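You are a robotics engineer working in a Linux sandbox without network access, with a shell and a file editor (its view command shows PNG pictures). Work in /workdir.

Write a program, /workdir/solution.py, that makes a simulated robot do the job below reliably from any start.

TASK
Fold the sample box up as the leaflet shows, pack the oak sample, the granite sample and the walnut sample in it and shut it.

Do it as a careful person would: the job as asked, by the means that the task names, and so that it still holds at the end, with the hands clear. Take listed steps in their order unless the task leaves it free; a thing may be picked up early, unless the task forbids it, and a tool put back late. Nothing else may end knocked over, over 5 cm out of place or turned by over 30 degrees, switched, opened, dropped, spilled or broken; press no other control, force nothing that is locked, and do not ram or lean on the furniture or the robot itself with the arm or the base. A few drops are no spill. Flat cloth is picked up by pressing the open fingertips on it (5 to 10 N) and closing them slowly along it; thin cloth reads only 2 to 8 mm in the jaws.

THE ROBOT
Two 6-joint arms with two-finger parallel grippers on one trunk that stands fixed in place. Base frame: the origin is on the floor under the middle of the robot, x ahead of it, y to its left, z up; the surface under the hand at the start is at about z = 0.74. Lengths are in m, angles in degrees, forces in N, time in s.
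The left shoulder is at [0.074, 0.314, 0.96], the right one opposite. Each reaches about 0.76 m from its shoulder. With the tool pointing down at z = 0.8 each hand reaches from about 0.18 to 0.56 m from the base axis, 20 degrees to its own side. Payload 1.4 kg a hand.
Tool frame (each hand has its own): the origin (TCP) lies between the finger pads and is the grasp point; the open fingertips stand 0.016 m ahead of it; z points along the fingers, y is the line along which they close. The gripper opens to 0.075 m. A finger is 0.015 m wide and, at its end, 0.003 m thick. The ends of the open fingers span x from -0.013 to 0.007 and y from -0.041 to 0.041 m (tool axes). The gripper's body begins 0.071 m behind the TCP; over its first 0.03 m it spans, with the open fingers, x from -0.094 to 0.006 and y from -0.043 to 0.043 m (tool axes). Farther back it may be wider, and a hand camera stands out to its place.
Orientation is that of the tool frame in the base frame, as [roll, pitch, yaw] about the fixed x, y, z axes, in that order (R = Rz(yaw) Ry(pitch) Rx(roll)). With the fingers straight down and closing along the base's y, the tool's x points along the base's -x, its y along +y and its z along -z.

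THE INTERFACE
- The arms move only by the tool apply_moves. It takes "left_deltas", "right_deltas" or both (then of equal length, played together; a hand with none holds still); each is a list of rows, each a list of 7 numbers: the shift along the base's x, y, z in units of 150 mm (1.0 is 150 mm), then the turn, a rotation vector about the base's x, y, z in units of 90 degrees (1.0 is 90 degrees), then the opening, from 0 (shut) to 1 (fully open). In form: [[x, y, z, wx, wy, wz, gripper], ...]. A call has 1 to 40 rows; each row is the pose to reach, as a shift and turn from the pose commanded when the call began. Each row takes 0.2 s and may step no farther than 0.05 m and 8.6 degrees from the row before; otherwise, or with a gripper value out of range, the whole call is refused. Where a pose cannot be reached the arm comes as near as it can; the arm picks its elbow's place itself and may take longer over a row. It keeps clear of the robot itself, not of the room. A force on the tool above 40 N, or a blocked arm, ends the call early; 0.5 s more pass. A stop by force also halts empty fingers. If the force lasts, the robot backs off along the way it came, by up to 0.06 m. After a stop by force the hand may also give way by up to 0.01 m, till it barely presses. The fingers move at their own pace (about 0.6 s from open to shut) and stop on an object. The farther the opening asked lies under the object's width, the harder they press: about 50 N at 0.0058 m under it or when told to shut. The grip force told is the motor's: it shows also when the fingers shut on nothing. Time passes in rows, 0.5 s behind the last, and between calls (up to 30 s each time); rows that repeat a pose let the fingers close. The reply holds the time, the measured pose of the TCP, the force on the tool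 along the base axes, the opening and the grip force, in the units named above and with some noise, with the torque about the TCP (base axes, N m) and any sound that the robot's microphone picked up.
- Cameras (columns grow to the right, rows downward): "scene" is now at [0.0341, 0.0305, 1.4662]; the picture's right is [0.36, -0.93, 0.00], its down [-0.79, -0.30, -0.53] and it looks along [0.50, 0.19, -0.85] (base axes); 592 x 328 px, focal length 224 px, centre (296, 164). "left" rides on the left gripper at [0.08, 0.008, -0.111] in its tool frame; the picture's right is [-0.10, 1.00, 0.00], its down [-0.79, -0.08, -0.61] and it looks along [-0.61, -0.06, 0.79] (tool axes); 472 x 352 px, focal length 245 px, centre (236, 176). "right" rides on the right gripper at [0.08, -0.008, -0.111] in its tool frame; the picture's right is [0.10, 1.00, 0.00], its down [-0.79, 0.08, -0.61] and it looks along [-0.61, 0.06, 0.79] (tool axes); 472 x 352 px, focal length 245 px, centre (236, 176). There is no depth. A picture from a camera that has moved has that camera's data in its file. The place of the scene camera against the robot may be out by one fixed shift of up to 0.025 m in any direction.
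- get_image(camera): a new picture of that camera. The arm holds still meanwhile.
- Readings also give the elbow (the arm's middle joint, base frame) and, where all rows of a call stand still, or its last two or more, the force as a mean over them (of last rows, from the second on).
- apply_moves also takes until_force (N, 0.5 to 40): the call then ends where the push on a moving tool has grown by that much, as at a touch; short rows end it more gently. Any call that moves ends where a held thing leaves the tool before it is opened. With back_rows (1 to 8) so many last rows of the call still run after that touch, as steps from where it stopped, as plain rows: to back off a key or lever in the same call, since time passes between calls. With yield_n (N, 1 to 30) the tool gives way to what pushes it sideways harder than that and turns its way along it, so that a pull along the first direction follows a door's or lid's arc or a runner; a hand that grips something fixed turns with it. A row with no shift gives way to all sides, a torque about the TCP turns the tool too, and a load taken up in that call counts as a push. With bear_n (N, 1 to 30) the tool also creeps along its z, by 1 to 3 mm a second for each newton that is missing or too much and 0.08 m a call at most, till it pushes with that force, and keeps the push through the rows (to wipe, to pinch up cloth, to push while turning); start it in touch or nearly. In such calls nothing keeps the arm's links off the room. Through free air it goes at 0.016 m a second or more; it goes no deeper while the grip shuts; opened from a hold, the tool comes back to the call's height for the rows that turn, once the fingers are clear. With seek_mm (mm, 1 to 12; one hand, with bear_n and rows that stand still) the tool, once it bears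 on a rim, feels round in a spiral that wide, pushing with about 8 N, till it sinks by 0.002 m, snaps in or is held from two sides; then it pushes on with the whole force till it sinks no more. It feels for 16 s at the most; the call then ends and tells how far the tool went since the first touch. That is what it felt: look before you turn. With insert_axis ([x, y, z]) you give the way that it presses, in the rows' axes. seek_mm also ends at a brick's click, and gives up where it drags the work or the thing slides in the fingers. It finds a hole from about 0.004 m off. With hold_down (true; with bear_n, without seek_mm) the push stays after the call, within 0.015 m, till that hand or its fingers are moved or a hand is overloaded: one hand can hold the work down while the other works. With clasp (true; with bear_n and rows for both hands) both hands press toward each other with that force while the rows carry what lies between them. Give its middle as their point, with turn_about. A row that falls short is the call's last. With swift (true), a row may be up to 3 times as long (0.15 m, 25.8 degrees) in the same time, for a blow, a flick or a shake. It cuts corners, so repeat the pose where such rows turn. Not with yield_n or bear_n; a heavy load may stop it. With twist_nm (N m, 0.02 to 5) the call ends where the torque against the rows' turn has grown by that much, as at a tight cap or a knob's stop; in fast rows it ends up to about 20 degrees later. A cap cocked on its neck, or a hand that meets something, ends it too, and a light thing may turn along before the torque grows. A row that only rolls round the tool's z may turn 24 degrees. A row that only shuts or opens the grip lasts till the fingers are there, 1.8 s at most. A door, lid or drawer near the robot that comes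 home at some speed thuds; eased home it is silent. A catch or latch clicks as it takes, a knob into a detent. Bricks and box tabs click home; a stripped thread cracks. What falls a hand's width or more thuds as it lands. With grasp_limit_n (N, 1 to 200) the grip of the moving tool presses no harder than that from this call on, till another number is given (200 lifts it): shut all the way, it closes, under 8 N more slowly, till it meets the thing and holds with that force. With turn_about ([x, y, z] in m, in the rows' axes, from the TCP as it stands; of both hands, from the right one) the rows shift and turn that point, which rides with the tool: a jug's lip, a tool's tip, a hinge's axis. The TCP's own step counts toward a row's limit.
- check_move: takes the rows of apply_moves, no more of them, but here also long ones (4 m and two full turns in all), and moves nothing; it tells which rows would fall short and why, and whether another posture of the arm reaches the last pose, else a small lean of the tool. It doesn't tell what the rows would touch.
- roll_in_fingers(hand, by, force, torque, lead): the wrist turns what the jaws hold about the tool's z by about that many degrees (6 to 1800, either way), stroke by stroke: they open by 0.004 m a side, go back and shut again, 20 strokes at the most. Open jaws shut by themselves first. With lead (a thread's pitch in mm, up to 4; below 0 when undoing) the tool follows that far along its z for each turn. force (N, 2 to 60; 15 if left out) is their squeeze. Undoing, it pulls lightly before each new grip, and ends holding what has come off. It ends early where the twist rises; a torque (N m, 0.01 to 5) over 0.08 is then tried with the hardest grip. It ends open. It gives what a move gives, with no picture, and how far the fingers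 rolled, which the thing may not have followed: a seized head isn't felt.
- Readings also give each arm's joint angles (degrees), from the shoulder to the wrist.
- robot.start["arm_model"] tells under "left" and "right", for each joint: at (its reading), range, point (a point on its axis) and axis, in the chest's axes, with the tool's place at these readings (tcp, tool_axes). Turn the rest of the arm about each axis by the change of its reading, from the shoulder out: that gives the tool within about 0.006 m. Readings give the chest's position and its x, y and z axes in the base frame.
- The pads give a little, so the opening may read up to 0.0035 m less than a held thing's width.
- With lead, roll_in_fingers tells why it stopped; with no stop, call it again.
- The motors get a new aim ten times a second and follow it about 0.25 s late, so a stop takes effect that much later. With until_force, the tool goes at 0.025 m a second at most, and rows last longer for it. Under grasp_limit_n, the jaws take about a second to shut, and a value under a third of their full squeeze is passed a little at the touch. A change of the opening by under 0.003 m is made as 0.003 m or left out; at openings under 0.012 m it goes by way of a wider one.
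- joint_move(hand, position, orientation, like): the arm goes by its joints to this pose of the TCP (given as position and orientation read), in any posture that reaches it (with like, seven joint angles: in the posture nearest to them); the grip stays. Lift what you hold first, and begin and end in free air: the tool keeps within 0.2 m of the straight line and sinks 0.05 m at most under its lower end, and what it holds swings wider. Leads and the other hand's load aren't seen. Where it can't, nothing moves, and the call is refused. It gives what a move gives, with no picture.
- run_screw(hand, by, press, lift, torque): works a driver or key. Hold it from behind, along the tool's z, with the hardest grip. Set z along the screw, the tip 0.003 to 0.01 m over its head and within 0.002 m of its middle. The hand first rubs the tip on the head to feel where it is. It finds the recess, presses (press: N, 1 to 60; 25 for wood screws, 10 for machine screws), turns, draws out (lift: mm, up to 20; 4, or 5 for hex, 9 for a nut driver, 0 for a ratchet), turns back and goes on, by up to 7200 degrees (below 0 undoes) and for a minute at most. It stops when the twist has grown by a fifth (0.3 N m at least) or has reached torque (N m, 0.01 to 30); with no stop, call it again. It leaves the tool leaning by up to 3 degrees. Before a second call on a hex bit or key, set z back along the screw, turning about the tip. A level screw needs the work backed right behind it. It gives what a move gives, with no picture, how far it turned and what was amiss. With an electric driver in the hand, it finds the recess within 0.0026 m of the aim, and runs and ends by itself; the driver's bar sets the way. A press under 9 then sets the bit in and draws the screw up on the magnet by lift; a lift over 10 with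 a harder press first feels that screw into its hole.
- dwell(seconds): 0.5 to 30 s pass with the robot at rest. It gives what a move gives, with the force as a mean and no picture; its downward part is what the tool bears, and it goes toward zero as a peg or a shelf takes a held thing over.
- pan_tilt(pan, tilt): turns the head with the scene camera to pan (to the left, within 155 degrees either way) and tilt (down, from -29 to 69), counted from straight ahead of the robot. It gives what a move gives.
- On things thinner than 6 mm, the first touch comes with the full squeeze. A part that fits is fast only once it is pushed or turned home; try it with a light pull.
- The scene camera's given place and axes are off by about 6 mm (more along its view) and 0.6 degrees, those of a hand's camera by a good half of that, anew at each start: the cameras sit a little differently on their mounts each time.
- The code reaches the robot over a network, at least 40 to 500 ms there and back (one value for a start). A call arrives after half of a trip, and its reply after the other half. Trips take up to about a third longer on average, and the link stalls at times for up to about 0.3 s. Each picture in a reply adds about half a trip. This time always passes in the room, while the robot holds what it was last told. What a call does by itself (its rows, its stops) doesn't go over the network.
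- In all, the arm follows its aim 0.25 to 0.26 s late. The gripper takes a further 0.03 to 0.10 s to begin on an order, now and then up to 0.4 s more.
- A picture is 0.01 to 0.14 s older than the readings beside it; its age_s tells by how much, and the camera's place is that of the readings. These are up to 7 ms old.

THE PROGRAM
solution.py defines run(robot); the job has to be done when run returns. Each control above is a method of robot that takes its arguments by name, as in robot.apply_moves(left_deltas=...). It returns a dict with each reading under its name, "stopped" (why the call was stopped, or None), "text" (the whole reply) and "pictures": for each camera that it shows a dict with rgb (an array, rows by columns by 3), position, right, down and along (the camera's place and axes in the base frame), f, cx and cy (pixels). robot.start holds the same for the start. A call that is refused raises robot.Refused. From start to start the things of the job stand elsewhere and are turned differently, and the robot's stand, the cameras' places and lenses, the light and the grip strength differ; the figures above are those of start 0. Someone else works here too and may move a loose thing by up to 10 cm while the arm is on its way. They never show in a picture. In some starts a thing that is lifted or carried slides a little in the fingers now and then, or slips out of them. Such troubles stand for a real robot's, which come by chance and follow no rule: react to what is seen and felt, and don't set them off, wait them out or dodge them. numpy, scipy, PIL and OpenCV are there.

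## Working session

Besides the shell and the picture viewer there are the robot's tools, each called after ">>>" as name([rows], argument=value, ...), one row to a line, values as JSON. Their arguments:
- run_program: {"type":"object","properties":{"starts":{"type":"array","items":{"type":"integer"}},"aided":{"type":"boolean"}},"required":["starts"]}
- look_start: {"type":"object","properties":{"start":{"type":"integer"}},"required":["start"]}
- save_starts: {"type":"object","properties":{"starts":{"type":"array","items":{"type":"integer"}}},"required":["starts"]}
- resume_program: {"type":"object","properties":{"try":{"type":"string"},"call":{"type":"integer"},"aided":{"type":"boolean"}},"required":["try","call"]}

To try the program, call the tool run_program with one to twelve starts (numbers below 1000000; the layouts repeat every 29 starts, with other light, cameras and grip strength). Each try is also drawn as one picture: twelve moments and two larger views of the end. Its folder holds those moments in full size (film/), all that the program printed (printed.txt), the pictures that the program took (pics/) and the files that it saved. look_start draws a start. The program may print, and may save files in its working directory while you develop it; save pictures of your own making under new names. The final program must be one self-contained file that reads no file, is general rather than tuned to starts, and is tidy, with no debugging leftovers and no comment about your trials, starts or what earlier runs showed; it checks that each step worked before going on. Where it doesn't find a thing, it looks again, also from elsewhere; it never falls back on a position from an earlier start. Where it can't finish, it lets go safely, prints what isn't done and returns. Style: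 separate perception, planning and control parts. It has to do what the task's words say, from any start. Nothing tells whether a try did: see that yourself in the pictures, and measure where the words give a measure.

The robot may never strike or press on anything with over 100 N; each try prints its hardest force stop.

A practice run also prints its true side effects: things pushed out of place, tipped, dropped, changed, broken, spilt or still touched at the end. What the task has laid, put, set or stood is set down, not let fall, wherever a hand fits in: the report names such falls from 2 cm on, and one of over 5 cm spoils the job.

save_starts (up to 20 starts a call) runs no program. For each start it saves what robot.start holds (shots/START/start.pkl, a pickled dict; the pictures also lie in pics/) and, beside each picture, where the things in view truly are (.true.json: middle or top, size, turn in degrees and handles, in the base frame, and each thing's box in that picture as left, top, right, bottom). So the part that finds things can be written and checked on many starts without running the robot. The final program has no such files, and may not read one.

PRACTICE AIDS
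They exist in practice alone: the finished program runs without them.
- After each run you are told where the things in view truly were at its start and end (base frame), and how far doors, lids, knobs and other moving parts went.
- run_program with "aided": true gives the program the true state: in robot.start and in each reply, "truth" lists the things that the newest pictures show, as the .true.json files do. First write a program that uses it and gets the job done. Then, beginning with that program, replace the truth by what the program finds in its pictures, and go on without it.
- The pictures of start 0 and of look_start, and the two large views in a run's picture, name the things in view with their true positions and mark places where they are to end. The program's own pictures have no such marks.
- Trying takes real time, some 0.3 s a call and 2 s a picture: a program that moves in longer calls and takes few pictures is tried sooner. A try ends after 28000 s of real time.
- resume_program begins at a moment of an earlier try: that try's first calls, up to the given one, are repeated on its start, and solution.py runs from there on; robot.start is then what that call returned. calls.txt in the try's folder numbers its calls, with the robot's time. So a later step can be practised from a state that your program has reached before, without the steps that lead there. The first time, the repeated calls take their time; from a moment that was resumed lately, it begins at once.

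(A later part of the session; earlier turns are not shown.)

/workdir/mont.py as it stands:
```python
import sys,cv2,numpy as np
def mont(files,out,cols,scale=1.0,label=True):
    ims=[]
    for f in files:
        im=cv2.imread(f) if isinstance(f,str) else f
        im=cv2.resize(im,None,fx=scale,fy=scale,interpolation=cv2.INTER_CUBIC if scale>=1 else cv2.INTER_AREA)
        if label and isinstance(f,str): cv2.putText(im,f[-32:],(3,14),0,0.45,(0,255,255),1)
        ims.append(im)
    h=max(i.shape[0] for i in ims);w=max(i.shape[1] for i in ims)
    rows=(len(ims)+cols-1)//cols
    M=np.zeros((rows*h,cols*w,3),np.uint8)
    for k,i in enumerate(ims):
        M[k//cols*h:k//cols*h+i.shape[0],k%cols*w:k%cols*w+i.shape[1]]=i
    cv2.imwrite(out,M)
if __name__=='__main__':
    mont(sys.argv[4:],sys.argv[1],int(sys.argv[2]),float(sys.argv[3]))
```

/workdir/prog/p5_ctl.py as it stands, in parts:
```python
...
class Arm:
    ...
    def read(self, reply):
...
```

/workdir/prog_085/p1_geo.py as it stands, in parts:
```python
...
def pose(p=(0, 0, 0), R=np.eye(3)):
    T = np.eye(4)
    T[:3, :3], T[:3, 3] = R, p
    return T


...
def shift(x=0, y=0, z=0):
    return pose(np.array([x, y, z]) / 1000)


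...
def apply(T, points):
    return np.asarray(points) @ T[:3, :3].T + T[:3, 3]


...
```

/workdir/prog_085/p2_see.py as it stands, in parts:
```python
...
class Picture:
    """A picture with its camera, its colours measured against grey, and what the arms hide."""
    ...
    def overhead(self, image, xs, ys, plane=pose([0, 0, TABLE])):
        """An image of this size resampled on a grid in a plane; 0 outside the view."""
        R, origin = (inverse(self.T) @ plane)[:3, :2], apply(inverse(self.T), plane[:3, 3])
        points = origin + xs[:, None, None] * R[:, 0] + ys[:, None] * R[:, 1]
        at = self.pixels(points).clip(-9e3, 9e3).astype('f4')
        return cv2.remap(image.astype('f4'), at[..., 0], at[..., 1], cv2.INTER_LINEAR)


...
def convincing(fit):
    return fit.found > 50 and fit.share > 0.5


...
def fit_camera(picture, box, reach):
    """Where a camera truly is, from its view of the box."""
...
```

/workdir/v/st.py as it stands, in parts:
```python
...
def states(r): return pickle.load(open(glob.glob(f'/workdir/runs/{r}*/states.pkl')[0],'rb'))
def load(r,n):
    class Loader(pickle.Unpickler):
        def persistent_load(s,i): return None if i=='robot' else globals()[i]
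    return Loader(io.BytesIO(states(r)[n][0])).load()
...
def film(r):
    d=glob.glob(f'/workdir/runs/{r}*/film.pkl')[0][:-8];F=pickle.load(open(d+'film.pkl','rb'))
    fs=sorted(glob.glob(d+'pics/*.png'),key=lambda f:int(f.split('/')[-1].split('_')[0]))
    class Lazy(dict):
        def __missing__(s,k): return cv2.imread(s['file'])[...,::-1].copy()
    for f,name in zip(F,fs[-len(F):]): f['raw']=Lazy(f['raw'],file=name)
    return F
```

```bash
cd /workdir; cat prog/p2_see.py; cat dbg.py
```

```text
# ---------------------------------------------------------------------------------------------
# Perception
# ---------------------------------------------------------------------------------------------

class Picture:
    """A picture with its camera, its colours measured against grey, and what the arms hide."""

    def __init__(self, shot, grey=None):
        self.f, self.centre = shot['f'], np.array([shot['cx'], shot['cy']]) - 0.5
        self.T = from_axes(shot['position'], [shot['right'], shot['down'], shot['along']])
        self.spread = np.array([1.2] * 3 + [0.2] * 3)
        rgb = cv2.GaussianBlur(shot['rgb'].astype('f4'), (0, 0), 0.7) + 3
        self.light = np.log(rgb.mean(2))
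        colour = np.log(rgb[..., :1] / rgb[..., 1:])
        if grey is None:
            bright = colour[self.light > np.percentile(self.light, 40)]
            low, high = np.percentile(bright[:, 1], [10, 35])
            grey = bright[(bright[:, 1] >= low) & (bright[:, 1] <= high)].mean(0)
        self.grey = grey
        self.red, self.warm = (colour - grey).transpose(2, 0, 1).copy()
        self.brown = np.maximum(self.warm - 5.5 * np.maximum(self.red - 0.4, 0), -0.1)
        self.free = np.ones_like(self.light)

    def error(self, true_camera):
        """The camera's shift in the base frame and its turn on its mount."""
        return true_camera[:3, 3] - self.T[:3, 3], self.T[:3, :3].T @ true_camera[:3, :3]

    def correct(self, error):
        self.T = pose(error[0]) @ self.T @ pose(R=error[1])
        self.spread = np.array([2] * 3 + [0.2] * 3)

    def pixels(self, points):
        """Pixels of points given in the camera's frame."""
        return points[..., :2] / np.maximum(points[..., 2:], 0.01) * self.f + self.centre

    def rays(self, pixels):
        return np.c_[(pixels - self.centre) / self.f, np.ones(len(pixels))]

    def cover(self, image, points, value, grow=0):
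        """Paints the convex hull of points of the base frame into an image of this size."""
        points = apply(inverse(self.T), points)
        if points[:, 2].max() > 0.02:
            hull = cv2.convexHull(np.round(self.pixels(points).clip(-9e3, 9e3)).astype('i4'))
            cv2.fillConvexPoly(image, hull, value)
            if grow:
                cv2.polylines(image, [hull], True, value, 2 * grow)

    def card(self):
        """1 where the colour is that of card, -1 where it is not, 0 where the view is barred."""
        return np.clip((self.brown - 0.26) / 0.12, -1, 1) * self.free

    def overhead(self, image, xs, ys, plane=pose([0, 0, TABLE])):
        """An image of this size resampled on a grid in a plane; 0 outside the view."""
        R, origin = (inverse(self.T) @ plane)[:3, :2], apply(inverse(self.T), plane[:3, 3])
        points = origin + xs[:, None, None] * R[:, 0] + ys[:, None] * R[:, 1]
        at = self.pixels(points).clip(-9e3, 9e3).astype('f4')
        return cv2.remap(image.astype('f4'), at[..., 0], at[..., 1], cv2.INTER_LINEAR)


def read(image, pixels):
    return map_coordinates(image, [pixels[..., 1], pixels[..., 0]], order=1, mode='nearest')


def span(middle, half, step):
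    return middle + step * np.arange(-round(half / step), round(half / step) + 1)


# --- the bench ---

Bench = namedtuple('Bench', 'front right shirt shirt_front shirt_back')


def find_bench(picture):
    """Where the table's front and right edges lie, and the right, front and back of the shirt."""
    step = 0.004
    xs, ys = span(0.45, 0.4, step), span(-0.15, 0.65, step)
    orange = picture.overhead((picture.red > 0.5) * picture.free, xs, ys, up(on_table(0, 0), 15)) > 0.5
    count, labels, stats, _ = cv2.connectedComponentsWithStats(orange.astype('u1'))
    if count < 2 or stats[1:, 4].max() * step ** 2 < 0.02:
        return None
    rows, columns = np.nonzero(labels == 1 + stats[1:, 4].argmax())
    shirt, (near, far) = ys[int(np.percentile(columns, 1))], np.percentile(rows, [1, 99]).astype(int)
    light, warm, free = (picture.overhead(image, xs, ys)
                         for image in (picture.light, picture.warm, picture.free))
    bare = (free > 0.99) & (warm < 0.2)

    def first_edge(axis, start, rows):
        """The first line of the grid below start along which bare table meets the dark."""
        def beside(image, by):
            return np.roll(image, -by, axis)[rows]

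        known = beside(bare, 2) & (beside(free, -2) > 0.99)
        dark = (known & (beside(light, 2) - beside(light, -2) > 0.15)).sum(1 - axis)
        lines = np.nonzero((dark * step > 0.12) & (dark > 0.4 * known.sum(1 - axis)))[0]
        lines = lines[(lines < start) & (lines > 3)]
        return int(np.median(lines[lines > lines.max() - 5])) if len(lines) else None

    front = first_edge(0, near + 3, slice(None))
    right = first_edge(1, np.searchsorted(ys, shirt - 0.3), slice(near, None))
    if front is None or right is None:
        return None
    return Bench(xs[front], ys[right], shirt, xs[near], xs[far])


def under_shirt(box, bench):
    """The point of the blank's rim that lies deepest under the shirt's edge, or None."""
    placed = frames(box)[RIM_PANEL]
    points = np.einsum('nij,nj->ni', placed[:, :3, :3], RIM_POINT) + placed[:, :3, 3]
    x, y, z = points.T
    under = (x > bench.shirt_front) & (x < bench.shirt_back) & (y > bench.shirt) & (z < TABLE + 0.01)
    return points[under][y[under].argmax()] if under.any() else None


# --- the box ---

def make_rim():
    """Points along the panels' edges: place, direction, panel and whether on its own crease."""
    def on_crease(ends, panel):
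        return np.abs(np.cross(ends - panel.about, panel.axis)).max() < 0.2

    rows = []
    for i, (name, panel) in enumerate(PANELS.items()):
        points = OUTLINES[i] * 1000
        for ends in np.stack([points, np.roll(points, -1, 0)], 1):
            if not any(on_crease(ends, p) for p in PANELS.values() if p.parent == name):
                way = ends[1] - ends[0]
                count = int(np.linalg.norm(way) // 5)
                rows += [[*(ends[0] + way * (k + 0.5) / count) / 1000, *unit(way), i,
                          on_crease(ends, panel)] for k in range(count)]
    rows = np.array(rows)
    return rows[:, :3] * [1, 1, 0], rows[:, 3:6], rows[:, 6].astype(int), rows[:, 7] > 0


RIM_POINT, RIM_WAY, RIM_PANEL, RIM_CREASE = make_rim()
ALL_PANELS = np.ones(len(NAMES), bool)
Edges = namedtuple('Edges', 'pixel normal point panel bare')
Fit = namedtuple('Fit', 'box cameras doubt found share')


def depths(placed, rays):
    """How far along each ray each panel lies; infinite where the ray misses it."""
    out = np.full((len(placed), len(rays)), np.inf)
    for i, T in enumerate(placed):
        origin, ways = -T[:3, 3] @ T[:3, :3], rays @ T[:3, :3]
        t = (CARD / 2000 - origin[2]) / np.where(np.abs(ways[:, 2]) < 1e-9, 1e-9, ways[:, 2])
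        hit = (origin + t[:, None] * ways)[:, None] - OUTLINES[i]
        side = np.roll(OUTLINES[i], -1, 0) - OUTLINES[i]
        inside = (hit[..., 0] * side[:, 1] >= hit[..., 1] * side[:, 0]).all(1) & (t > 0)
        out[i, inside] = t[inside]
    return out


def visible_edges(picture, camera, box, panels):
    """The rim points of the chosen panels that stand out against what lies behind them."""
    placed = inverse(camera) @ frames(box)
    folded = np.array([abs(box.angles.get(name, 0)) > 30 for name in NAMES])
    chosen = panels[RIM_PANEL] & (folded[RIM_PANEL] | ~RIM_CREASE)
    panel = RIM_PANEL[chosen]
    R = placed[panel, :3, :3]
    point = np.einsum('nij,nj->ni', R, RIM_POINT[chosen]) + placed[panel, :3, 3]
    way, face = np.einsum('nij,nj->ni', R, RIM_WAY[chosen]), R[:, :, 2]
    across = np.cross(point, way)
    across *= np.where((across * np.cross(face, way)).sum(1) < 0, -1, 1)[:, None]
    point = point + face * np.where((across * face).sum(1) > 0, 0.003, 0.0007)[:, None]
    normal = across[:, :2] / np.linalg.norm(across[:, :2], axis=1)[:, None]
    pixel = picture.pixels(point)
    ok = (point[:, 2] > 0.03) & (np.abs(pixel - picture.centre) < picture.centre - 5).all(1)
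    ok &= read(picture.free, pixel) > 0.99
    pixel, normal, point, panel = pixel[ok], normal[ok], point[ok], panel[ok]
    before, behind = depths(placed, point), depths(placed, picture.rays(pixel + 4 * normal))
    before[panel, np.arange(len(panel))] = np.inf
    ok = (before.min(0) > 0.985) & (np.abs(behind - point[:, 2]).min(0) > 0.008)
    return Edges(pixel[ok], normal[ok], point[ok], panel[ok], np.isinf(behind.min(0))[ok])


def contrast(picture, edges, steps):
    """How well an edge shows at so many pixels beside each point: 1 is just enough."""
    normal = edges.normal[:, None]
    at = edges.pixel[:, None] + steps[:, None] * normal
    inside, outside = at - 1.3 * normal, at + 1.3 * normal
    colour = (read(picture.brown, inside) - read(picture.brown, outside)) / 0.12
    shade = np.abs(read(picture.light, inside) - read(picture.light, outside)) / 0.1
    return np.where(edges.bare[:, None], colour, shade) * (read(picture.free, at) > 0.99)


def misses(picture, edges, reach):
    """How many pixels beside each point the edge is seen, and whether one is seen."""
    steps = np.arange(-reach - 0.5, reach + 0.6, 0.5)
    strength = contrast(picture, edges, steps)
    best = (np.minimum(strength, 4) * (1 - 0.4 * (steps / reach) ** 2)).argmax(1)
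    best = np.clip(best, 1, len(steps) - 2)
    a, b, c = (strength[np.arange(len(best)), best + k] for k in (-1, 0, 1))
    fraction = np.clip(0.5 * (a - c) / np.minimum(a - 2 * b + c, -1e-6), -1.5, 1.5)
    return steps[best] + 0.5 * fraction, (b > 1) & (a > 0) & (c > 0)


def fit_edges(pictures, box, loose, slack, reaches, panels=ALL_PANELS):
    """Fits the box's pose, its angles and the cameras to the edges seen.

    slack tells how far the pose may be out, loose the same for the angles that may be.
    """
    first_camera = 6 + len(NAMES)
    spread = np.r_[slack, [loose.get(name, 1e-3) for name in NAMES],
                   np.ravel([p.spread for p in pictures])]
    x = np.zeros(len(spread))

    def unpack():
        angles = {name: box.angles.get(name, 0) + d for name, d in zip(NAMES, x[6:])}
        cameras = [p.T @ nudge(d) for p, d in zip(pictures, x[first_camera:].reshape(-1, 6))]
        return Box(box.pose @ nudge(x[:6]), angles), cameras

    for reach in reaches:
        now, cameras = unpack()
        rows, wanted, trust, tried = [], [], [], 0
        for j, (picture, camera) in enumerate(zip(pictures, cameras)):
            placed, root = inverse(camera) @ frames(now), inverse(camera) @ now.pose
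            edges = visible_edges(picture, camera, now, panels)
            miss, seen = misses(picture, edges, reach)
            P, n = edges.point, edges.normal
            g = np.c_[n, -(n * P[:, :2]).sum(1) / P[:, 2]] * picture.f / P[:, 2:]
            J = np.zeros((len(P), len(x)))
            J[:, :3] = g @ root[:3, :3] / 1000
            J[:, 3:6] = np.radians(np.cross(P - root[:3, 3], g) @ root[:3, :3])
            for i, (T, panel) in enumerate(zip(placed, PANELS.values())):
                moment = np.cross(P - apply(T, np.array(panel.about) / 1000), g)
                J[:, 6 + i] = np.radians(moment @ T[:3, :3] @ panel.axis) * MOVES_WITH[edges.panel, i]
            column = first_camera + 6 * j
            J[:, column:column + 6] = -np.c_[g / 1000, np.radians(np.cross(P, g))]
            rows.append(J[seen])
            wanted.append(miss[seen])
            trust.append(np.where(edges.bare, 1, 0.4)[seen])
            tried += len(P)
        J, miss, trust = map(np.concatenate, (rows, wanted, trust))
        change = np.zeros(len(x))
        for _ in range(6):
            left = miss - J @ change
            weight = trust / (1 + (left / max(0.5, reach / 5)) ** 2) / max(0.7, reach / 2) ** 2
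            H = J.T @ (weight[:, None] * J) + np.diag(spread ** -2.0)
            change = np.linalg.solve(H, J.T @ (weight * miss) - x / spread ** 2)
        x = x + change
    found = int((np.abs(left) < 1.2).sum())
    return Fit(*unpack(), np.linalg.inv(H), found, found / max(tried, 1))


def match_outline(pictures, box, reach, yaws, unsure={}):
    """Slides and turns the box's silhouette over the table to where card is seen.

    unsure gives the range of angles that are not known; what these panels sweep is left out.
    """
    step, half = 0.004, 0.36
    x, y = box.pose[:2, 3]
    xs, ys = span(x, half + reach / 1000, step), span(y, half + reach / 1000, step)
    seen = [p.overhead(p.card(), xs, ys) for p in pictures]
    moved = MOVES_WITH[:, [name in unsure for name in NAMES]].any(1)
    firm = list(itertools.compress(corners(box), ~moved))
    swept = [points for name, (low, high) in unsure.items() for angle in np.linspace(low, high, 5)
             for points in itertools.compress(corners(bent(box, {name: angle})), moved)]
    size = 2 * round(half / step) + 1
    moves = (xs - x)[size // 2:-(size // 2)]
    cost = 2000 * (moves[:, None] ** 2 + moves ** 2)

    def shadow(polygons, turned, eye):
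        image = np.zeros((size, size), 'u1')
        for points in polygons:
            rays = apply(turned, points) - eye
            ground = eye + rays * (TABLE - eye[2]) / np.minimum(rays[:, 2:], -0.02)
            cells = (ground[:, 1::-1] - [y, x]) / step + size // 2
            cv2.fillConvexPoly(image, np.round(cells * 16).astype('i4'), 1, shift=4)
        return image

    best = (-np.inf, box.pose)
    for yaw in yaws:
        turned, score = box.pose @ turn(Z, yaw) @ inverse(box.pose), -cost
        for picture, card in zip(pictures, seen):
            eye = picture.T[:3, 3]
            inside = shadow(firm, turned, eye)
            fringe = cv2.dilate(inside, np.ones((9, 9))) > inside | shadow(swept, turned, eye)
            score = score + cv2.matchTemplate(card, inside.astype('f4') - fringe, cv2.TM_CCORR)
        i, j = np.unravel_index(score.argmax(), score.shape)
        if score[i, j] > best[0]:
            best = (score[i, j], pose([moves[i], moves[j], 0]) @ turned @ box.pose)
    return Box(best[1], box.angles)


def agreement(pictures, box, hinge):
    """How well the panels that move with a hinge agree with the edges and the card seen."""
    placed, score = frames(box), 0
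    for picture in pictures:
        edges = visible_edges(picture, picture.T, box, MOVES_WITH[:, NAMES.index(hinge)])
        strength = contrast(picture, edges, np.arange(-1.5, 1.6, 0.75)).max(1, initial=0)
        score += (np.clip(strength, 0, 2) - 0.8).sum()
        covered = np.zeros_like(picture.light)
        for T, outline in zip(placed, OUTLINES):
            picture.cover(covered, apply(T, outline), 1)
        score += (covered * picture.card()).sum() / 25
    return score


def refit_box(pictures, box, slack, reaches, unsure=(), panels=ALL_PANELS):
    """Fits the box, standing on the table, to the edges near where they are expected."""
    loose = {name: 1.5 for name in NAMES if abs(box.angles.get(name, 0)) > 8}
    loose.update(dict.fromkeys(unsure, 6))
    fit = fit_edges(pictures, box, loose, [slack, slack, 0.3, 0.1, 0.1, slack / 3], reaches, panels)
    level = on_table(*fit.box.pose[:2, 3], heading(fit.box.pose[:, 0]))
    return fit._replace(box=Box(level, fit.box.angles))


def track_box(pictures, box, unsure={}, reach=120):
    """Finds the box anew near where it was, and the unsure angles within their ranges."""
    firm = ~MOVES_WITH[:, [name in unsure for name in NAMES]].any(1)
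    box = match_outline(pictures, box, reach, span(0, reach / 4, 3), unsure)
    box = match_outline(pictures, box, 12, span(0, 2, 1), unsure)
    box = refit_box(pictures, box, 6, (8, 5, 3), panels=firm).box
    for hinge, (low, high) in unsure.items():
        angles = np.arange(low, high + 1, 1.5 if hinge in ('floor', 'back', 'lid') else 3)
        scores = [agreement(pictures, bent(box, {hinge: angle}), hinge) for angle in angles]
        box = bent(box, {hinge: angles[np.argmax(scores)]})
    return refit_box(pictures, box, 6, (4, 3, 2, 2), unsure)


def convincing(fit):
    return fit.found > 50 and fit.share > 0.5


def find_box(picture, angles, unsure={}):
    """Searches the whole table for the box."""
    box = Box(on_table(0.45, -0.2), angles)
    return match_outline([picture], box, 300, range(0, 360, 4), unsure)


# --- calibration ---

ARM_SPREAD = np.r_[0.7, 0.7, 1, 2.5, 2.5, 2.5, [5] * 3, [0.4] * 3, [3.5] * 3, [0.4] * 3]


def fit_camera(picture, box, reach):
    """Where a camera truly is, from its view of the box."""
    picture = copy.copy(picture)
    for slide, yaws in ((reach, span(0, 9, 3)), (12, span(0, 2, 1))):
        seen = match_outline([picture], box, slide, yaws)
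        picture.T = box.pose @ inverse(seen.pose) @ picture.T
    picture.spread = np.array([20] * 3 + [4] * 3)
    return fit_edges([picture], box, {}, [1e-3] * 6, (20, 12, 8, 5, 3, 2, 2))


def find_finger_ends(pictures):
    """The pixels of the two open fingertips, which stay put while the background changes."""
    image = np.exp(np.percentile([p.light for p in pictures], 70, axis=0)).astype('f4')
    half, zoom, ends = 20, 6, []
    for near in pictures[0].pixels(apply(inverse(pictures[0].mount), FINGER_ENDS)):
        window = np.array([[1 / zoom, 0, near[0] - half], [0, 1 / zoom, near[1] - half]])
        patch = cv2.warpAffine(image, window, (2 * half * zoom,) * 2,
                               flags=cv2.WARP_INVERSE_MAP | cv2.INTER_CUBIC)
        dark = patch < (np.median(patch[:6 * zoom]) + np.percentile(patch[-5 * zoom:], 15)) / 2
        labels = cv2.connectedComponents(dark.astype('u1'))[1]
        rows, columns = np.nonzero(labels == np.bincount(labels[-1], dark[-1]).argmax())
        end = columns[rows <= rows.min() + 2 * zoom].mean(), rows.min()
        ends.append(np.array(end) / zoom + near - half)
    return np.array(ends)


def calibrate_arm(chain, pictures, box, slack):
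    """Offsets of the joints, the stand and the camera, from the hand's pictures of the box.

    Returns them with the box as the corrected arm sees it, or None if the pictures disagree.
    """
    views = []
    for picture in pictures:
        fit = fit_camera(picture, box, 80)
        if convincing(fit):
            doubt = fit.doubt[-6:, -6:] + np.diag([0.7] * 3 + [0.15] * 3) ** 2
            views.append((picture, inverse(box.pose) @ fit.cameras[0],
                          np.linalg.cholesky(np.linalg.inv(doubt)).T))
    if len(views) < 5:
        return None
    ends, first = find_finger_ends(pictures), pictures[0]
    spread = np.r_[ARM_SPREAD, slack, slack, slack / 5]

    def placed(x):
        return box.pose @ nudge([x[18], x[19], 0, 0, 0, x[20]])

    def residuals(x):
        arm, mount = chain.corrected(x), nudge(x[12:18])
        cameras = [weight @ offset(inverse(arm.forward(p.q)[0] @ p.mount @ mount) @ placed(x) @ seen)
                   for p, seen, weight in views]
        fingers = first.pixels(apply(inverse(first.mount @ mount), FINGER_ENDS)) - ends
        return np.r_[np.ravel(cameras), fingers.ravel() / 0.4, x / spread]

    best = least_squares(residuals, np.zeros(21), loss='soft_l1', f_scale=2)
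    errors = np.sqrt((best.fun[:6 * len(views)].reshape(-1, 6) ** 2).mean(1))
    if (errors < 2.5).sum() < max(5, 0.7 * len(views)):
        return None
    return best.x[:18], Box(placed(best.x), box.angles)




# ===== practice layer (not part of the final program) =====
import pickle, sys, types, time, traceback
np.set_printoptions(precision=1, suppress=True, linewidth=200)
TRUE={'front':'front wall','top':'wall top','inner':'inner wall','back':'back wall','lid':'lid','tuck':'lid flap',**{(k,s):f"{'left' if s>0 else 'right'} {n}" for s in (1,-1) for k,n in (('side','side'),('front ear','front ear'),('back ear','back ear'),('wing','lid wing'))}}
SHORT={k:(k[:2].upper() if isinstance(k,str) else ''.join(w[0] for w in k[0].split()).upper()+'+-'[k[1]<0]) for k in NAMES}
D=dict(n=0,truth={},step=0,gauge=np.zeros(2),shown={});FILM=[];STATES={};JOB=[None];LOG=open('log.txt','w');T0=time.time()
COST={}
class Late(Exception): pass
LIMIT=[3000,700];RETRY=False
def say(*a,loud=False):
    print(f"[{D['n']}]",*a,file=LOG,flush=True)
    if loud: print(f"[{D['n']}]",*a)
def wrapped(owner,name):
    def deco(f):
        old=owner[name] if isinstance(owner,dict) else getattr(owner,name)
        g=lambda *a,**k:f(old,*a,**k)
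        if isinstance(owner,dict): owner[name]=g
        else: setattr(owner,name,g)
    return deco
class Saver(pickle.Pickler):
    def persistent_id(s,o):
        if o is JOB[0].rig.robot: return 'robot'
        if isinstance(o,type) and globals().get(o.__name__) is o and o.__module__ in (__name__,'collections'): return o.__name__
def checkpoint():
    import io
    b=io.BytesIO();Saver(b).dump(JOB[0]);STATES[D['n']]=(b.getvalue(),copy.deepcopy(D))
def flush():
    pickle.dump(STATES,open('states.pkl','wb'));pickle.dump(FILM,open('film.pkl','wb'))
@wrapped(Rig,'call')
def _(old,s,control,**k):
    D['n']+=1
    if time.time()-T0>LIMIT[0] or time.time()-D.get('t',time.time())>LIMIT[1]: raise Late()
    t1=time.time()
    try: r=old(s,control,**k)
    except Halted as e: say('REFUSED',e,loud=True);raise
    c=COST.setdefault(control,[0,0]);c[0]+=1;c[1]=round(c[1]+time.time()-t1,1)
    if control=='check_move' and 'short' in r['text']: D['chk']=D.get('chk',0)+1;D['chk']%10==1 and say('check:',re.sub(r'row [0-9, ]+ \(','(',r['text'])[:130])
    ex=[l for l in r['text'].split('\n') if l and not l.startswith(('left_','right_','chest','head pan','clock','stops so far','left joints','right joints'))]
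    if ex and control=='apply_moves': say('says:',' | '.join(ex)[:260],loud=bool(r['stopped']) or 'heard' in r['text'] or 'reach' in r['text'])
    if r.get('truth') and control=='get_image': D['truth'].update({t['name']:t for t in r['truth']})
    if control=='get_image': FILM.append(dict(n=D['n'],cam=k['camera'],raw={a:b for a,b in r['pictures'][k['camera']].items() if a!='rgb'},truth=r.get('truth')))
    return r
@wrapped(Rig,'picture')
def _(old,s,arm=None):
    p=old(s,arm);b=JOB[0].box
    FILM[-1].update(T=p.T.copy(),grey=p.grey,hands=[(a.T,a.width/1000,a.joints) for a in s.arms],box=(b.pose,dict(b.angles)),q=getattr(p,'q',None),mount=getattr(p,'mount',None),gauge=D['gauge'],step=D['step'])
    return p
def place(arm):
    B=JOB[0].box.pose
    if B is None: return ''
    return f"{arm.name[0]} tip {np.round(apply(inverse(B)@arm.T,[0,0,.016])*1000).astype(int)} err {np.round(B[:3,:3].T@(arm.T-arm.last.aim.T)[:3,3]*1000).astype(int)} {np.degrees(B[:3,:3].T@unspin(arm.T[:3,:3]@arm.last.aim.T[:3,:3].T)).round().astype(int)} F {np.round(B[:3,:3].T@arm.load[:3]).astype(int)} w{arm.width:.0f}/{arm.last.aim.width:.0f}"
def truths():
    out=''
    for k,n in TRUE.items():
        t=D['truth'].get('sample box '+n)
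        if t and abs(t['now']-D['shown'].get(k,0))>1.4: D['shown'][k]=t['now'];out+=f" {SHORT[k]}={t['now']:.0f}"
    return out
PEEK=[]
@wrapped(Rig,'perform')
def _(old,s,arm,plan):
    for st in plan:
        old(s,arm,[st])
        if st.aims:
            if D['step'] in PEEK: s.picture()
            say('   ',place(arm),truths() if D['step'] in PEEK else '')
def versus(box):
    t=D['truth'].get('sample box');out=f"at {box.pose[0,3]:.3f} {box.pose[1,3]:.3f} {heading(box.pose[:,0]):.0f}"
    if t:
        c=apply(frame(box,'floor'),[0,0,.0015])
        out+=f" off {(c[:2]-t['centre'][:2]-D['gauge'])*1000} {wrap(2*(heading(box.pose[:,0])-t['yaw']-90))/2:.1f} t{t['tilt']}"
    for k,n in TRUE.items():
        e=box.angles.get(k,0)+(box.angles.get('floor',0) if k=='back' else 0);t=D['truth'].get('sample box '+n)
        if t and (abs(t['now']-e)>4 or abs(t['now']-D['shown'].get(k,0))>2): D['shown'][k]=t['now'];out+=f" {SHORT[k]} {e:.0f}/{t['now']:.0f}"
        elif not t and abs(e-D['shown'].get(k,0))>2: D['shown'][k]=e;out+=f" {SHORT[k]} {e:.0f}"
    return out
@wrapped(globals(),'track_box')
def _(old,pictures,box,unsure={},reach=120):
    t=time.time();f=old(pictures,box,unsure,reach);FILM[-1].setdefault('tracks',[]).append(dict(count=len(pictures),box=tuple(box),unsure=unsure,reach=reach,got=tuple(f.box)))
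    say(f'  track {f.found} {f.share:.2f} {time.time()-t:.1f}s');return f
@wrapped(globals(),'refit_box')
def _(old,pictures,box,slack,*a,**k):
    f=old(pictures,box,slack,*a,**k)
    if slack==2: say(f'  hover {f.found} {f.share:.2f} {offset(inverse(box.pose)@f.box.pose)[[0,1,5]]}')
    return f
@wrapped(globals(),'calibrate_arm')
def _(old,*a):
    r=old(*a);say('calibration',len(a[1]),r and r[0],loud=r is None);return r
@wrapped(Job,'look')
def _(old,s,*a,**k):
    old(s,*a,**k);say('look',versus(s.box));checkpoint()
@wrapped(Rig,'back_off')
def _(old,s,arm):
    D['halts']=D.get('halts',0)+1;old(s,arm)
    if D['halts']>=HALTS: D['halts']=0;raise Late()
HALTS=3
@wrapped(Rig,'insist')
def _(old,s,arm):
    say('    before',place(arm));old(s,arm)
@wrapped(Job,'search')
def _(old,s,*a,**k):
    r=old(s,*a,**k);say('search',versus(s.box),loud=D['step']>0);return r
@wrapped(Pinch,'__init__')
def _(old,s,*a):
    old(s,*a);say(f'pinch {s.name} {s.start:.0f}->{s.top:.0f} anchor {s.anchor:.0f}')
@wrapped(Job,'get_ready')
def _(old,s):
    old(s);t=D['truth'].get('sample box')
    if t: D['gauge']=s.box.pose[:2,3]-t['centre'][:2]
    say('bench',np.round(np.array(s.bench)*1000),'gauge',D['gauge']*1000,'head',s.rig.head_error[0]*1000)
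@wrapped(globals(),'match_sample')
def _(old,pictures,kind,near,reach,*a,**k):
    t0=time.time();S=old(pictures,kind,near,reach,*a,**k);o=f'  sample {kind} r{reach} {S.score:.2f} at {S.pose[:3,3]*1000-[0,0,740]} {time.time()-t0:.1f}s'
    ts=[t for n,t in D['truth'].items() if n.endswith(' sample')]
    if ts:
        t=min(ts,key=lambda t:np.linalg.norm(t['centre'][:2]-S.pose[:2,3]))
        o+=f" {t['name'][:3]} off {(S.pose[:3,3]-[*(t['centre'][:2]+D['gauge']),t['foot_top_z'][0]])*1000} {wrap(2*(heading(S.pose[:,0])-t['yaw']-90))/2:.0f}"
    FILM[-1].setdefault('samples',[]).append((len(pictures),kind,near,reach,S.pose));say(o);return S
@wrapped(Rig,'perform_together')
def _(old,s,plans):
    for i in range(len(next(iter(plans.values())))):
        old(s,{a:p[i:i+1] for a,p in plans.items()})
        if D['step'] in PEEK: s.picture()
        say('   ',*[place(a) for a in plans],truths() if D['step'] in PEEK else '')
def noted(step):
    def f():
        try: return step()
        except Trouble as e:
            say('TROUBLE',e,[f'{x.name}:{x.lineno}' for x in traceback.extract_tb(e.__traceback__) if x.name not in ('_','<lambda>','f')][:6],loud=True);raise
    return f
Bench.__new__.__defaults__=(0.3,0.5);STOP=99;EXTRA=None
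def run(robot):
    if robot.start['clock']>0:
        import io
        _,n,states=min(pickle.load(open('/workdir/resume.pkl','rb')),key=lambda e:abs(e[0]-robot.start['clock']));STATES.update({k:v for k,v in states.items() if k<=n});blob,d=states[n];D.update(d);D['t']=time.time()
        class Loader(pickle.Unpickler):
            def persistent_load(s,i): return robot if i=='robot' else globals()[i]
        job=JOB[0]=Loader(io.BytesIO(blob)).load()
        if not hasattr(job,'packed'): job.packed=[]
    else: job=JOB[0]=Job(Rig(robot))
    steps=job.steps();marks=[]
    try:
        while D['step']<min(len(steps),STOP):
            D['t']=time.time();checkpoint();say('STEP',D['step'],steps[D['step']][0],f'{time.time()-T0:.0f}s');marks.append(f"{D['step']}@{D['n']}")
            f=noted(steps[D['step']][1]);job.attempt(f) if RETRY else f();D['step']+=1
        checkpoint()
        D['t']=time.time()
        if EXTRA: EXTRA(job)
        job.withdraw();say('DONE',loud=True)
    except Trouble as e: say('GAVE UP in',D['step'],e,loud=True)
    except Late: say('LATE in',D['step'],loud=True)
    finally: flush();say(COST);print(' '.join(marks),f'{time.time()-T0:.0f}s')
```

```bash
cd /workdir; ls runs | tail -30; cat v/show.py; cat v/zoom.py; cat rs.sh; cat v/st.py; grep -n "click\|sq14\|shut\|open\|eased" runs/089*/log.txt | tail -30
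```

```text
081_start46
081_start63
081_start84
081_start9
082_start17
083_start17
084_start116
084_start117
084_start121
084_start125
085_start116
085_start117
085_start118
085_start123
085_start146
086_start119
086_start120
086_start122
086_start124
086_start126
086_start130
086_start132
086_start145
086_start147
086_start152
086_start174
086_start175
087_start124
088_start124
089_start124
"""show.py cols scale run:n,n,.. ...  -> v/a.png, with matched samples outlined"""
exec(open('/workdir/v/st.py').read())
sys.path.insert(0,'/workdir')
from mont import mont
ims=[]
for a in sys.argv[3:]:
    r,ns=a.split(':');F=film(r)
    for n in map(int,ns.split(',')):
        f=min(F,key=lambda f:abs(f['n']-n))
        i=(255*(f['raw']['rgb'][...,::-1]/255.)**0.7).astype('u1').copy();p=Picture(f['raw'],f['grey']);p.T=f['T']
        for s in f.get('samples',[]):
            for x,y in p.pixels(apply(inverse(p.T)@s[4],SAMPLE_CORNERS[1::2])): cv2.circle(i,(int(x),int(y)),2,(0,255,0),-1)
        i=i[::-1,::-1].copy() if f['cam']!='scene' else cv2.resize(i[:,60:532],(472,352))
        cv2.putText(i,f"{r[-3:]}:{f['n']} {f['cam'][0]}",(3,14),0,0.5,(0,255,255),1);ims.append(i)
mont(ims,'/workdir/v/a.png',int(sys.argv[1]),float(sys.argv[2]))
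"""zoom.py cols half scale x,y,z run:n,.. -> crops about a base point"""
exec(open('/workdir/v/st.py').read())
sys.path.insert(0,'/workdir')
from mont import mont
ims=[];h=int(sys.argv[2]);k=float(sys.argv[3]);P=np.array(eval(sys.argv[4]))
for a in sys.argv[5:]:
    r,ns=a.split(':');F=film(r)
    for n in map(int,ns.split(',')):
        f=min(F,key=lambda f:abs(f['n']-n))
        i=(255*(f['raw']['rgb'][...,::-1]/255.)**0.7).astype('u1').copy();p=Picture(f['raw'],f['grey']);p.T=f['T']
        x,y=p.pixels(apply(inverse(p.T),P)).astype(int)
        i=cv2.copyMakeBorder(i,400,400,400,400,0);x=np.clip(x,-300,700);y=np.clip(y,-300,600)
        i=cv2.resize(i[400+y-h:400+y+h,400+x-h:400+x+h],None,fx=k,fy=k,interpolation=cv2.INTER_CUBIC)
        if f['cam']!='scene': i=i[::-1,::-1].copy()
        cv2.putText(i,f"{r[-3:]}:{f['n']} {f['cam'][0]}",(3,14),0,0.5,(0,255,255),1);ims.append(i)
mont(ims,'/workdir/v/a.png',int(sys.argv[1]),1)
#!/bin/bash
# rs.sh run call [run call ...]
cd /workdir; python3 - "$@" <<'P'
import pickle,glob,sys
out=[]
for r,n in zip(sys.argv[1::2],map(int,sys.argv[2::2])):
    d=glob.glob(f'runs/{r}*')[0];m=pickle.load(open(d+'/states.pkl','rb'));assert n in m,sorted(m)
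    t=[float(l.split()[1]) for l in open(d+'/calls.txt') if l.split()[0]==str(n)][0];out.append((t,n,m))
pickle.dump(out,open('resume.pkl','wb'))
P
"""load a checkpointed job offline"""
import pickle,glob,io,sys
for f in sorted(glob.glob('/workdir/prog/p*.py')): exec(open(f).read())
np.set_printoptions(precision=1,suppress=True,linewidth=170)
def states(r): return pickle.load(open(glob.glob(f'/workdir/runs/{r}*/states.pkl')[0],'rb'))
def load(r,n):
    class Loader(pickle.Unpickler):
        def persistent_load(s,i): return None if i=='robot' else globals()[i]
    return Loader(io.BytesIO(states(r)[n][0])).load()
Bench.__new__.__defaults__=(0.3,0.5)

def film(r):
    d=glob.glob(f'/workdir/runs/{r}*/film.pkl')[0][:-8];F=pickle.load(open(d+'film.pkl','rb'))
    fs=sorted(glob.glob(d+'pics/*.png'),key=lambda f:int(f.split('/')[-1].split('_')[0]))
    class Lazy(dict):
        def __missing__(s,k): return cv2.imread(s['file'])[...,::-1].copy()
    for f,name in zip(F,fs[-len(F):]): f['raw']=Lazy(f['raw'],file=name)
    return F
11:[306] shut fr=90.0 wa=70.4 in=109.7 w 8.60 tip [-73   9  10] err [ 2 -2 -3] [ 0 -1  0] F [0 0 1
12:[309] sq14 push8 fr=89.9 wa=70.6 in=109.5 w 8.60 tip [-74   9   9] err [ 1 -2 -4] [0 0 0] F [1 2 8
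13:[312] sq14 push14 fr=89.9 wa=70.7 in=109.5 w 8.60 tip [-74  10   9] err [ 1 -1 -4] [ 0 -1  0] F [ 2  3 12
14:[315] sq14 push18 fr=89.9 wa=70.8 in=109.4 w 8.60 tip [-74  10   9] err [ 1 -1 -4] [ 0 -1  0] F [ 2  2 17
15:[318] sq14 push22 fr=89.9 wa=70.9 in=109.3 w 8.60 tip [-73  10   9] err [ 1 -1 -4] [ 0 -1  0] F [ 1  1 20
16:[321] sq14 push26 fr=89.9 wa=71.2 in=109.0 w 8.60 tip [-73  10   9] err [ 1 -1 -4] [ 0 -1  0] F [ 0  2 25
17:[324] sq14 push30 fr=89.9 wa=71.4 in=108.8 w 8.60 tip [-73  14   6] err [ 2  3 -7] [ 1 -1  0] F [ 1  1 27
18:[327] sq14 push34 fr=89.9 wa=71.9 in=108.3 w 8.60 tip [-72  16   4] err [ 2  4 -9] [ 1 -1  0] F [ 1 -1 29
19:[330] eased fr=89.9 wa=72.1 in=108.1 w 8.60 tip [-75   9  10] err [ 0 -2 -3] [ 0 -1  0] F [1 1 0
20:[333] open fr=89.7 wa=73.1 in=105.7 w 39.60 tip [-75  10  10] err [ 0 -1 -3] [ 0 -1  0] F [1 0 1] 
```

```bash
cd /workdir; python3 - <<'P'
import json,glob
for f in sorted(glob.glob('shots/*/pics/*scene*.true.json'))[:1]:
    d=json.load(open(f))
    for t in (d if isinstance(d,list) else d.get('things',d)):
        if 'sample box' in t['name']: print(t)
P
cat runs/089_start124/printed.txt | tail -30; ls runs/089_start124 runs/089_start124/pics | head -60
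```

```text
{'name': 'sample box', 'centre': [0.408, -0.082, 0.742], 'size': [0.203, 0.153, 0.003], 'yaw': -97.0, 'tilt': 0, 'foot_top_z': [0.74, 0.744], 'box': [328, 172, 400, 232]}
{'name': 'sample box inside', 'top': [0.409, -0.083, 0.744], 'size': [0.176, 0.116], 'yaw': -97.0}
{'name': 'sample box wall top', 'centre': [0.28, -0.066, 0.742], 'moves': 'turns', 'axis': [0.13, 0.99, 0.0], 'pivot': [0.283, -0.066, 0.742], 'now': -0.0, 'shut_open': [90.0, 0.0], 'box': [322, 216, 381, 248]}
{'name': 'sample box inner wall', 'centre': [0.252, -0.062, 0.743], 'handles': [[0.236, -0.06, 0.743]], 'moves': 'turns', 'axis': [0.13, 0.99, 0.0], 'pivot': [0.276, -0.065, 0.742], 'now': -0.0, 'shut_open': [90.0, 0.0], 'box': [316, 218, 381, 263]}
{'name': 'sample box front wall', 'centre': [0.307, -0.069, 0.742], 'moves': 'turns', 'axis': [0.13, 0.99, 0.0], 'pivot': [0.332, -0.072, 0.742], 'now': -0.0, 'shut_open': [90.0, 0.0], 'box': [321, 204, 387, 247]}
{'name': 'sample box left front ear', 'centre': [0.322, 0.056, 0.744], 'handles': [[0.298, 0.049, 0.745]], 'moves': 'turns', 'axis': [0.13, 0.99, 0.01], 'pivot': [0.351, 0.053, 0.743], 'now': 1.6, 'shut_open': [90.0, 0.0], 'box': [314, 199, 327, 217]}
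{'name': 'sample box right front ear', 'centre': [0.29, -0.194, 0.742], 'handles': [[0.268, -0.187, 0.742]], 'moves': 'turns', 'axis': [0.13, 0.99, 0.0], 'pivot': [0.319, -0.199, 0.742], 'now': -0.0, 'shut_open': [90.0, 0.0], 'box': [382, 232, 402, 255]}
{'name': 'sample box left side', 'centre': [0.424, 0.043, 0.743], 'moves': 'turns', 'axis': [0.99, -0.13, 0.0], 'pivot': [0.421, 0.018, 0.743], 'now': 0.1, 'shut_open': [90.0, 0.0], 'box': [320, 164, 340, 203]}
{'name': 'sample box right side', 'centre': [0.391, -0.207, 0.742], 'moves': 'turns', 'axis': [-0.99, 0.13, 0.0], 'pivot': [0.395, -0.183, 0.742], 'now': 0.0, 'shut_open': [90.0, 0.0], 'box': [387, 194, 414, 239]}
{'name': 'sample box back wall', 'centre': [0.508, -0.095, 0.742], 'moves': 'turns', 'axis': [-0.13, -0.99, 0.0], 'pivot': [0.484, -0.092, 0.742], 'now': 0.0, 'shut_open': [90.0, 0.0], 'box': [350, 170, 403, 193]}
{'name': 'sample box left back ear', 'centre': [0.524, 0.03, 0.743], 'handles': [[0.543, 0.017, 0.743]], 'moves': 'turns', 'axis': [-0.13, -0.99, -0.01], 'pivot': [0.496, 0.034, 0.743], 'now': -0.0, 'shut_open': [90.0, 0.0], 'box': [333, 155, 345, 168]}
{'name': 'sample box right back ear', 'centre': [0.491, -0.22, 0.742], 'handles': [[0.513, -0.219, 0.742]], 'moves': 'turns', 'axis': [-0.13, -0.99, 0.0], 'pivot': [0.464, -0.217, 0.742], 'now': 0.0, 'shut_open': [90.0, 0.0], 'box': [400, 182, 415, 200]}
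[306] shut fr=90.0 wa=70.4 in=109.7 w 8.60 tip [-73   9  10] err [ 2 -2 -3] [ 0 -1  0] F [0 0 1
[309] sq14 push8 fr=89.9 wa=70.6 in=109.5 w 8.60 tip [-74   9   9] err [ 1 -2 -4] [0 0 0] F [1 2 8
[312] sq14 push14 fr=89.9 wa=70.7 in=109.5 w 8.60 tip [-74  10   9] err [ 1 -1 -4] [ 0 -1  0] F [ 2  3 12
[315] sq14 push18 fr=89.9 wa=70.8 in=109.4 w 8.60 tip [-74  10   9] err [ 1 -1 -4] [ 0 -1  0] F [ 2  2 17
[318] sq14 push22 fr=89.9 wa=70.9 in=109.3 w 8.60 tip [-73  10   9] err [ 1 -1 -4] [ 0 -1  0] F [ 1  1 20
[321] sq14 push26 fr=89.9 wa=71.2 in=109.0 w 8.60 tip [-73  10   9] err [ 1 -1 -4] [ 0 -1  0] F [ 0  2 25
[324] sq14 push30 fr=89.9 wa=71.4 in=108.8 w 8.60 tip [-73  14   6] err [ 2  3 -7] [ 1 -1  0] F [ 1  1 27
[327] sq14 push34 fr=89.9 wa=71.9 in=108.3 w 8.60 tip [-72  16   4] err [ 2  4 -9] [ 1 -1  0] F [ 1 -1 29
[330] eased fr=89.9 wa=72.1 in=108.1 w 8.60 tip [-75   9  10] err [ 0 -2 -3] [ 0 -1  0] F [1 1 0
[333] open fr=89.7 wa=73.1 in=105.7 w 39.60 tip [-75  10  10] err [ 0 -1 -3] [ 0 -1  0] F [1 0 1] 
[333] LATE in 4
4@293 93s
runs/089_start124:
calls.txt
film
film.pkl
film.png
log.txt
pics
printed.txt
solution.py
states.pkl

runs/089_start124/pics:
340_right.json
340_right.png
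343_right.json
343_right.png
352_scene.json
352_scene.png
353_right.json
353_right.png
355_scene.json
355_scene.png
356_right.json
356_right.png
358_scene.json
358_scene.png
359_right.json
359_right.png
361_scene.json
361_scene.png
362_right.json
362_right.png
364_scene.json
364_scene.png
365_right.json
365_right.png
367_scene.json
367_scene.png
368_right.json
368_right.png
370_scene.json
370_scene.png
371_right.json
371_right.png
373_scene.json
373_scene.png
374_right.json
374_right.png
376_scene.json
376_scene.png
377_right.json
377_right.png
379_scene.json
379_scene.png
380_right.json
380_right.png
```

View /workdir/start0/pics/000_right.png

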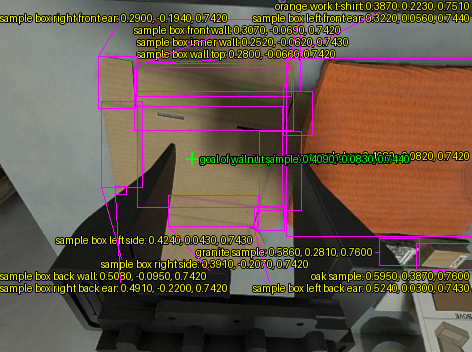

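```bash
cd /workdir; cat > v/slot.py <<'P'
exec(open('/workdir/v/st.py').read())
sys.path.insert(0,'/workdir')
from mont import mont
ims=[]
for r in ('086_start124','086_start126'):
    F=film(r);S=states(r);ks=sorted(S);job=load(r,ks[1]);box=job.box
    for f in F:
        if f['n']>ks[1] or f['cam']!='right': continue
        p=Picture(f['raw'],f['grey']);p.T=f['T']
        fit=fit_camera(p,box,80)
        if not convincing(fit): continue
        p.T=fit.cameras[0]
        d=np.linalg.norm(p.T[:3,3]-apply(box.pose,[-0.07,0,0]))
        if d>0.27: continue
        xs=np.arange(-0.19,-0.05,0.00025);ys=np.arange(-0.08,0.08,0.00025)
        im=np.dstack([p.overhead(f['raw']['rgb'][...,c],xs,ys,box.pose@shift(z=3)) for c in (2,1,0)])
        im=(255*(im/255.)**0.7).astype('u1').copy()
        for u in (-185,-180,-76.5,-70,-65): cv2.line(im,(300,int((u+190)*4)),(340,int((u+190)*4)),(0,255,0),1)
        cv2.putText(im,f"{r[-3:]}:{f['n']} d{d:.2f}",(3,14),0,0.5,(0,255,255),1);ims.append(im)
print(len(ims))
mont(ims[:6],'/workdir/v/a.png',3,0.9)
P
python3 v/slot.py; grep -h "look\|click" runs/08[46]_start12[0-6]/log.txt | grep -i "FR \|click" | head -50
```

```text
12
[356] look at 0.370 -0.492 78 off [-0.3 -3. ] 0.4 t0 FR 57/0 S+ 81/80 S- 82/83 FE- 91/89
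[370] look at 0.371 -0.492 79 off [ 1.1 -2.5] 0.5 t0 FR 41/48 TO 42/44
[390] look at 0.373 -0.492 79 off [ 2.1 -3.2] 0.7 t0 FR 89/40 TO 90/79 IN 90/1 S+ 87/89 S- 91/89
[395] says: heard: click, click
[404] look at 0.373 -0.492 79 off [ 2.4 -3.1] 0.8 t0 FR 91/90 TO 91/89 IN 90/100
[491] look at 0.363 -0.467 74 off [ 1.5 -0.2] 1.1 t37 FR 85/89 FE+ 85/90 W+ 12/16
[503] look at 0.364 -0.469 73 off [ 1.4 -0.4] 0.6 t36 FR 85/89 FE+ 85/90 W+ 26/29
[515] look at 0.364 -0.469 73 off [ 1.5 -0.3] 0.6 t36 FR 85/89 FE+ 85/90 W+ 62/63
[528] look at 0.364 -0.470 73 off [ 1.4 -0.3] 0.6 t36 FR 85/89 FE+ 84/90 W+ 86/87
[540] look at 0.365 -0.469 73 off [1.8 0.3] 0.5 t36 FR 85/89 FE+ 85/90 W+ 90/91
[552] look at 0.365 -0.470 73 off [2.2 0.9] 0.4 t36 FR 85/89 BA 36/36 FE+ 85/90 W- 16/0
[564] look at 0.357 -0.472 76 off [1.6 1. ] 0.2 t35 FR 85/89 FE+ 85/90 W- 24/14
[576] look at 0.351 -0.475 78 off [1.7 0.7] 0.3 t35 FR 85/89 FE+ 85/90 W- 50/24
[588] look at 0.351 -0.475 78 off [1.6 0.5] 0.3 t35 FR 85/89 FE+ 85/90 W- 89/87
[600] look at 0.351 -0.475 78 off [1.4 0.6] 0.2 t35 FR 84/89 FE+ 85/90 W- 93/91
[612] look at 0.352 -0.474 78 off [1.1 2.1] 0.5 t35 FR 84/89 TU 14/16 FE+ 85/90
[624] look at 0.351 -0.482 78 off [1.4 1.5] 0.4 t35 FR 84/89 TU 23/28 FE+ 85/90
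[636] look at 0.351 -0.482 78 off [1.3 2.1] 0.5 t35 FR 84/89 TU 59/59 FE+ 85/90
[651] look at 0.352 -0.251 90 off [-0.2  5.4] 0.3 t0 FR 83/89 FE+ 85/90
[735] look at 0.352 -0.252 90 off [-0.7  3.9] 0.1 t0 FR 78/89 FE+ 85/90
[881] look at 0.352 -0.255 91 off [-0.7  2.6] 0.3 t0 FR 79/89 BA 91/88 LI 82/94 TU 89/85 BE+ 85/89
[320] look at 0.390 -0.343 90 off [-0.4 -0.4] -0.6 t0 FR 55/-0 TO 0/20 S+ 82/81 FE- 88/88
[334] look at 0.392 -0.344 91 off [ 0.3 -0.2] -0.2 t0 FR 41/45 TO 43/48
[353] look at 0.393 -0.345 91 off [ 1.5 -2.4] 0.1 t0 FR 91/37 TO 90/80 IN 90/99 S+ 88/89 FE+ 87/90 S- 91/89
[358] says: heard: click, click
[367] look at 0.393 -0.345 91 off [ 1.4 -2. ] -0.0 t0 FR 91/90 TO 90/89 IN 90/90 FE- 87/90
[440] look at 0.386 -0.319 88 off [ 0.9 -1.8] -0.2 t38 FR 96/89 FE+ 85/90 W+ 19/21
[452] look at 0.386 -0.319 88 off [ 1.  -1.6] -0.2 t38 FR 96/89 FE+ 85/90 W+ 69/69
[465] look at 0.386 -0.318 88 off [ 1.1 -0.9] -0.3 t38 FR 97/89 FE+ 85/90 W+ 86/87
[477] look at 0.386 -0.318 88 off [ 1.  -0.8] -0.3 t38 FR 97/89 FE+ 85/90 W+ 90/91
[489] look at 0.389 -0.317 88 off [ 0.5 -0.5] -0.2 t38 FR 97/89 FE+ 85/90 FE- 94/90 W- 21/1
[501] look at 0.389 -0.318 88 off [ 1.  -1.3] -0.5 t38 FR 97/89 FE- 94/90 W- 67/67
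[514] look at 0.389 -0.318 88 off [ 0.9 -1.4] -0.5 t38 FR 96/89 FE- 94/90 W- 89/88
[526] look at 0.389 -0.317 88 off [ 1.1 -0.5] -0.2 t38 FR 97/89 FE- 94/90 W- 93/92
[538] look at 0.390 -0.313 88 off [ 2. -0.] -0.3 t37 FR 96/89 TU 12/20 FE- 94/90
[550] look at 0.390 -0.321 88 off [ 0.8 -0.9] -0.3 t37 FR 97/89 TU 16/37 FE- 95/90
[562] look at 0.390 -0.320 88 off [ 0.6 -0.6] -0.3 t37 FR 97/89 TU 66/65 FE- 95/90
[368] look at 0.395 -0.334 90 off [-1.  -0.7] -0.5 t0 FR 56/0 TO 0/17 FE+ 90/86
[382] look at 0.395 -0.334 91 off [-0.6  0. ] -0.4 t0 FR 41/47 TO 41/44
[401] look at 0.397 -0.335 91 off [ 1.1 -2.7] 0.7 t0 FR 91/40 TO 90/77 IN 90/103 S+ 89/89 FE+ 87/90 S- 91/89
[406] says: heard: click, click
[415] look at 0.397 -0.335 91 off [ 1.1 -2.3] 0.7 t0 FR 91/90 TO 90/89 IN 90/102
[468] look at 0.398 -0.327 89 off [ 1.1 -2.6] -0.1 t38 FR 85/89 FE+ 84/90 W+ 14/17 FE- 85/90
[480] look at 0.404 -0.330 87 off [ 0.3 -2.6] -0.1 t37 FR 84/89 FE+ 84/90 W+ 28/30 FE- 85/90
[589] look at 0.388 -0.343 93 off [-0.2 -1.4] -0.0 t35 FR 85/89 TU 13/16 FE+ 85/90 FE- 82/90
[601] look at 0.389 -0.354 93 off [ 0.6 -1.4] -0.1 t35 FR 84/89 TU 19/26 FE+ 85/90 FE- 82/90
[322] look at 0.391 -0.331 91 off [ 0.8 -2.4] -0.2 t0 FR 55/-0 TO 0/13 S+ 80/80 FE- 88/88
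[337] look at 0.393 -0.333 91 off [ 1.9 -1.9] 0.3 t0 FR 45/48 TO 38/42
[358] look at 0.393 -0.333 91 off [ 1.5 -2.4] 0.3 t0 FR 51/42 TO 56/52 IN 57/63 S+ 84/85 S- 86/86
[378] look at 0.393 -0.333 91 off [ 1.6 -2.6] 0.3 t0 FR 45/51 TO 59/21 IN 34/67
```

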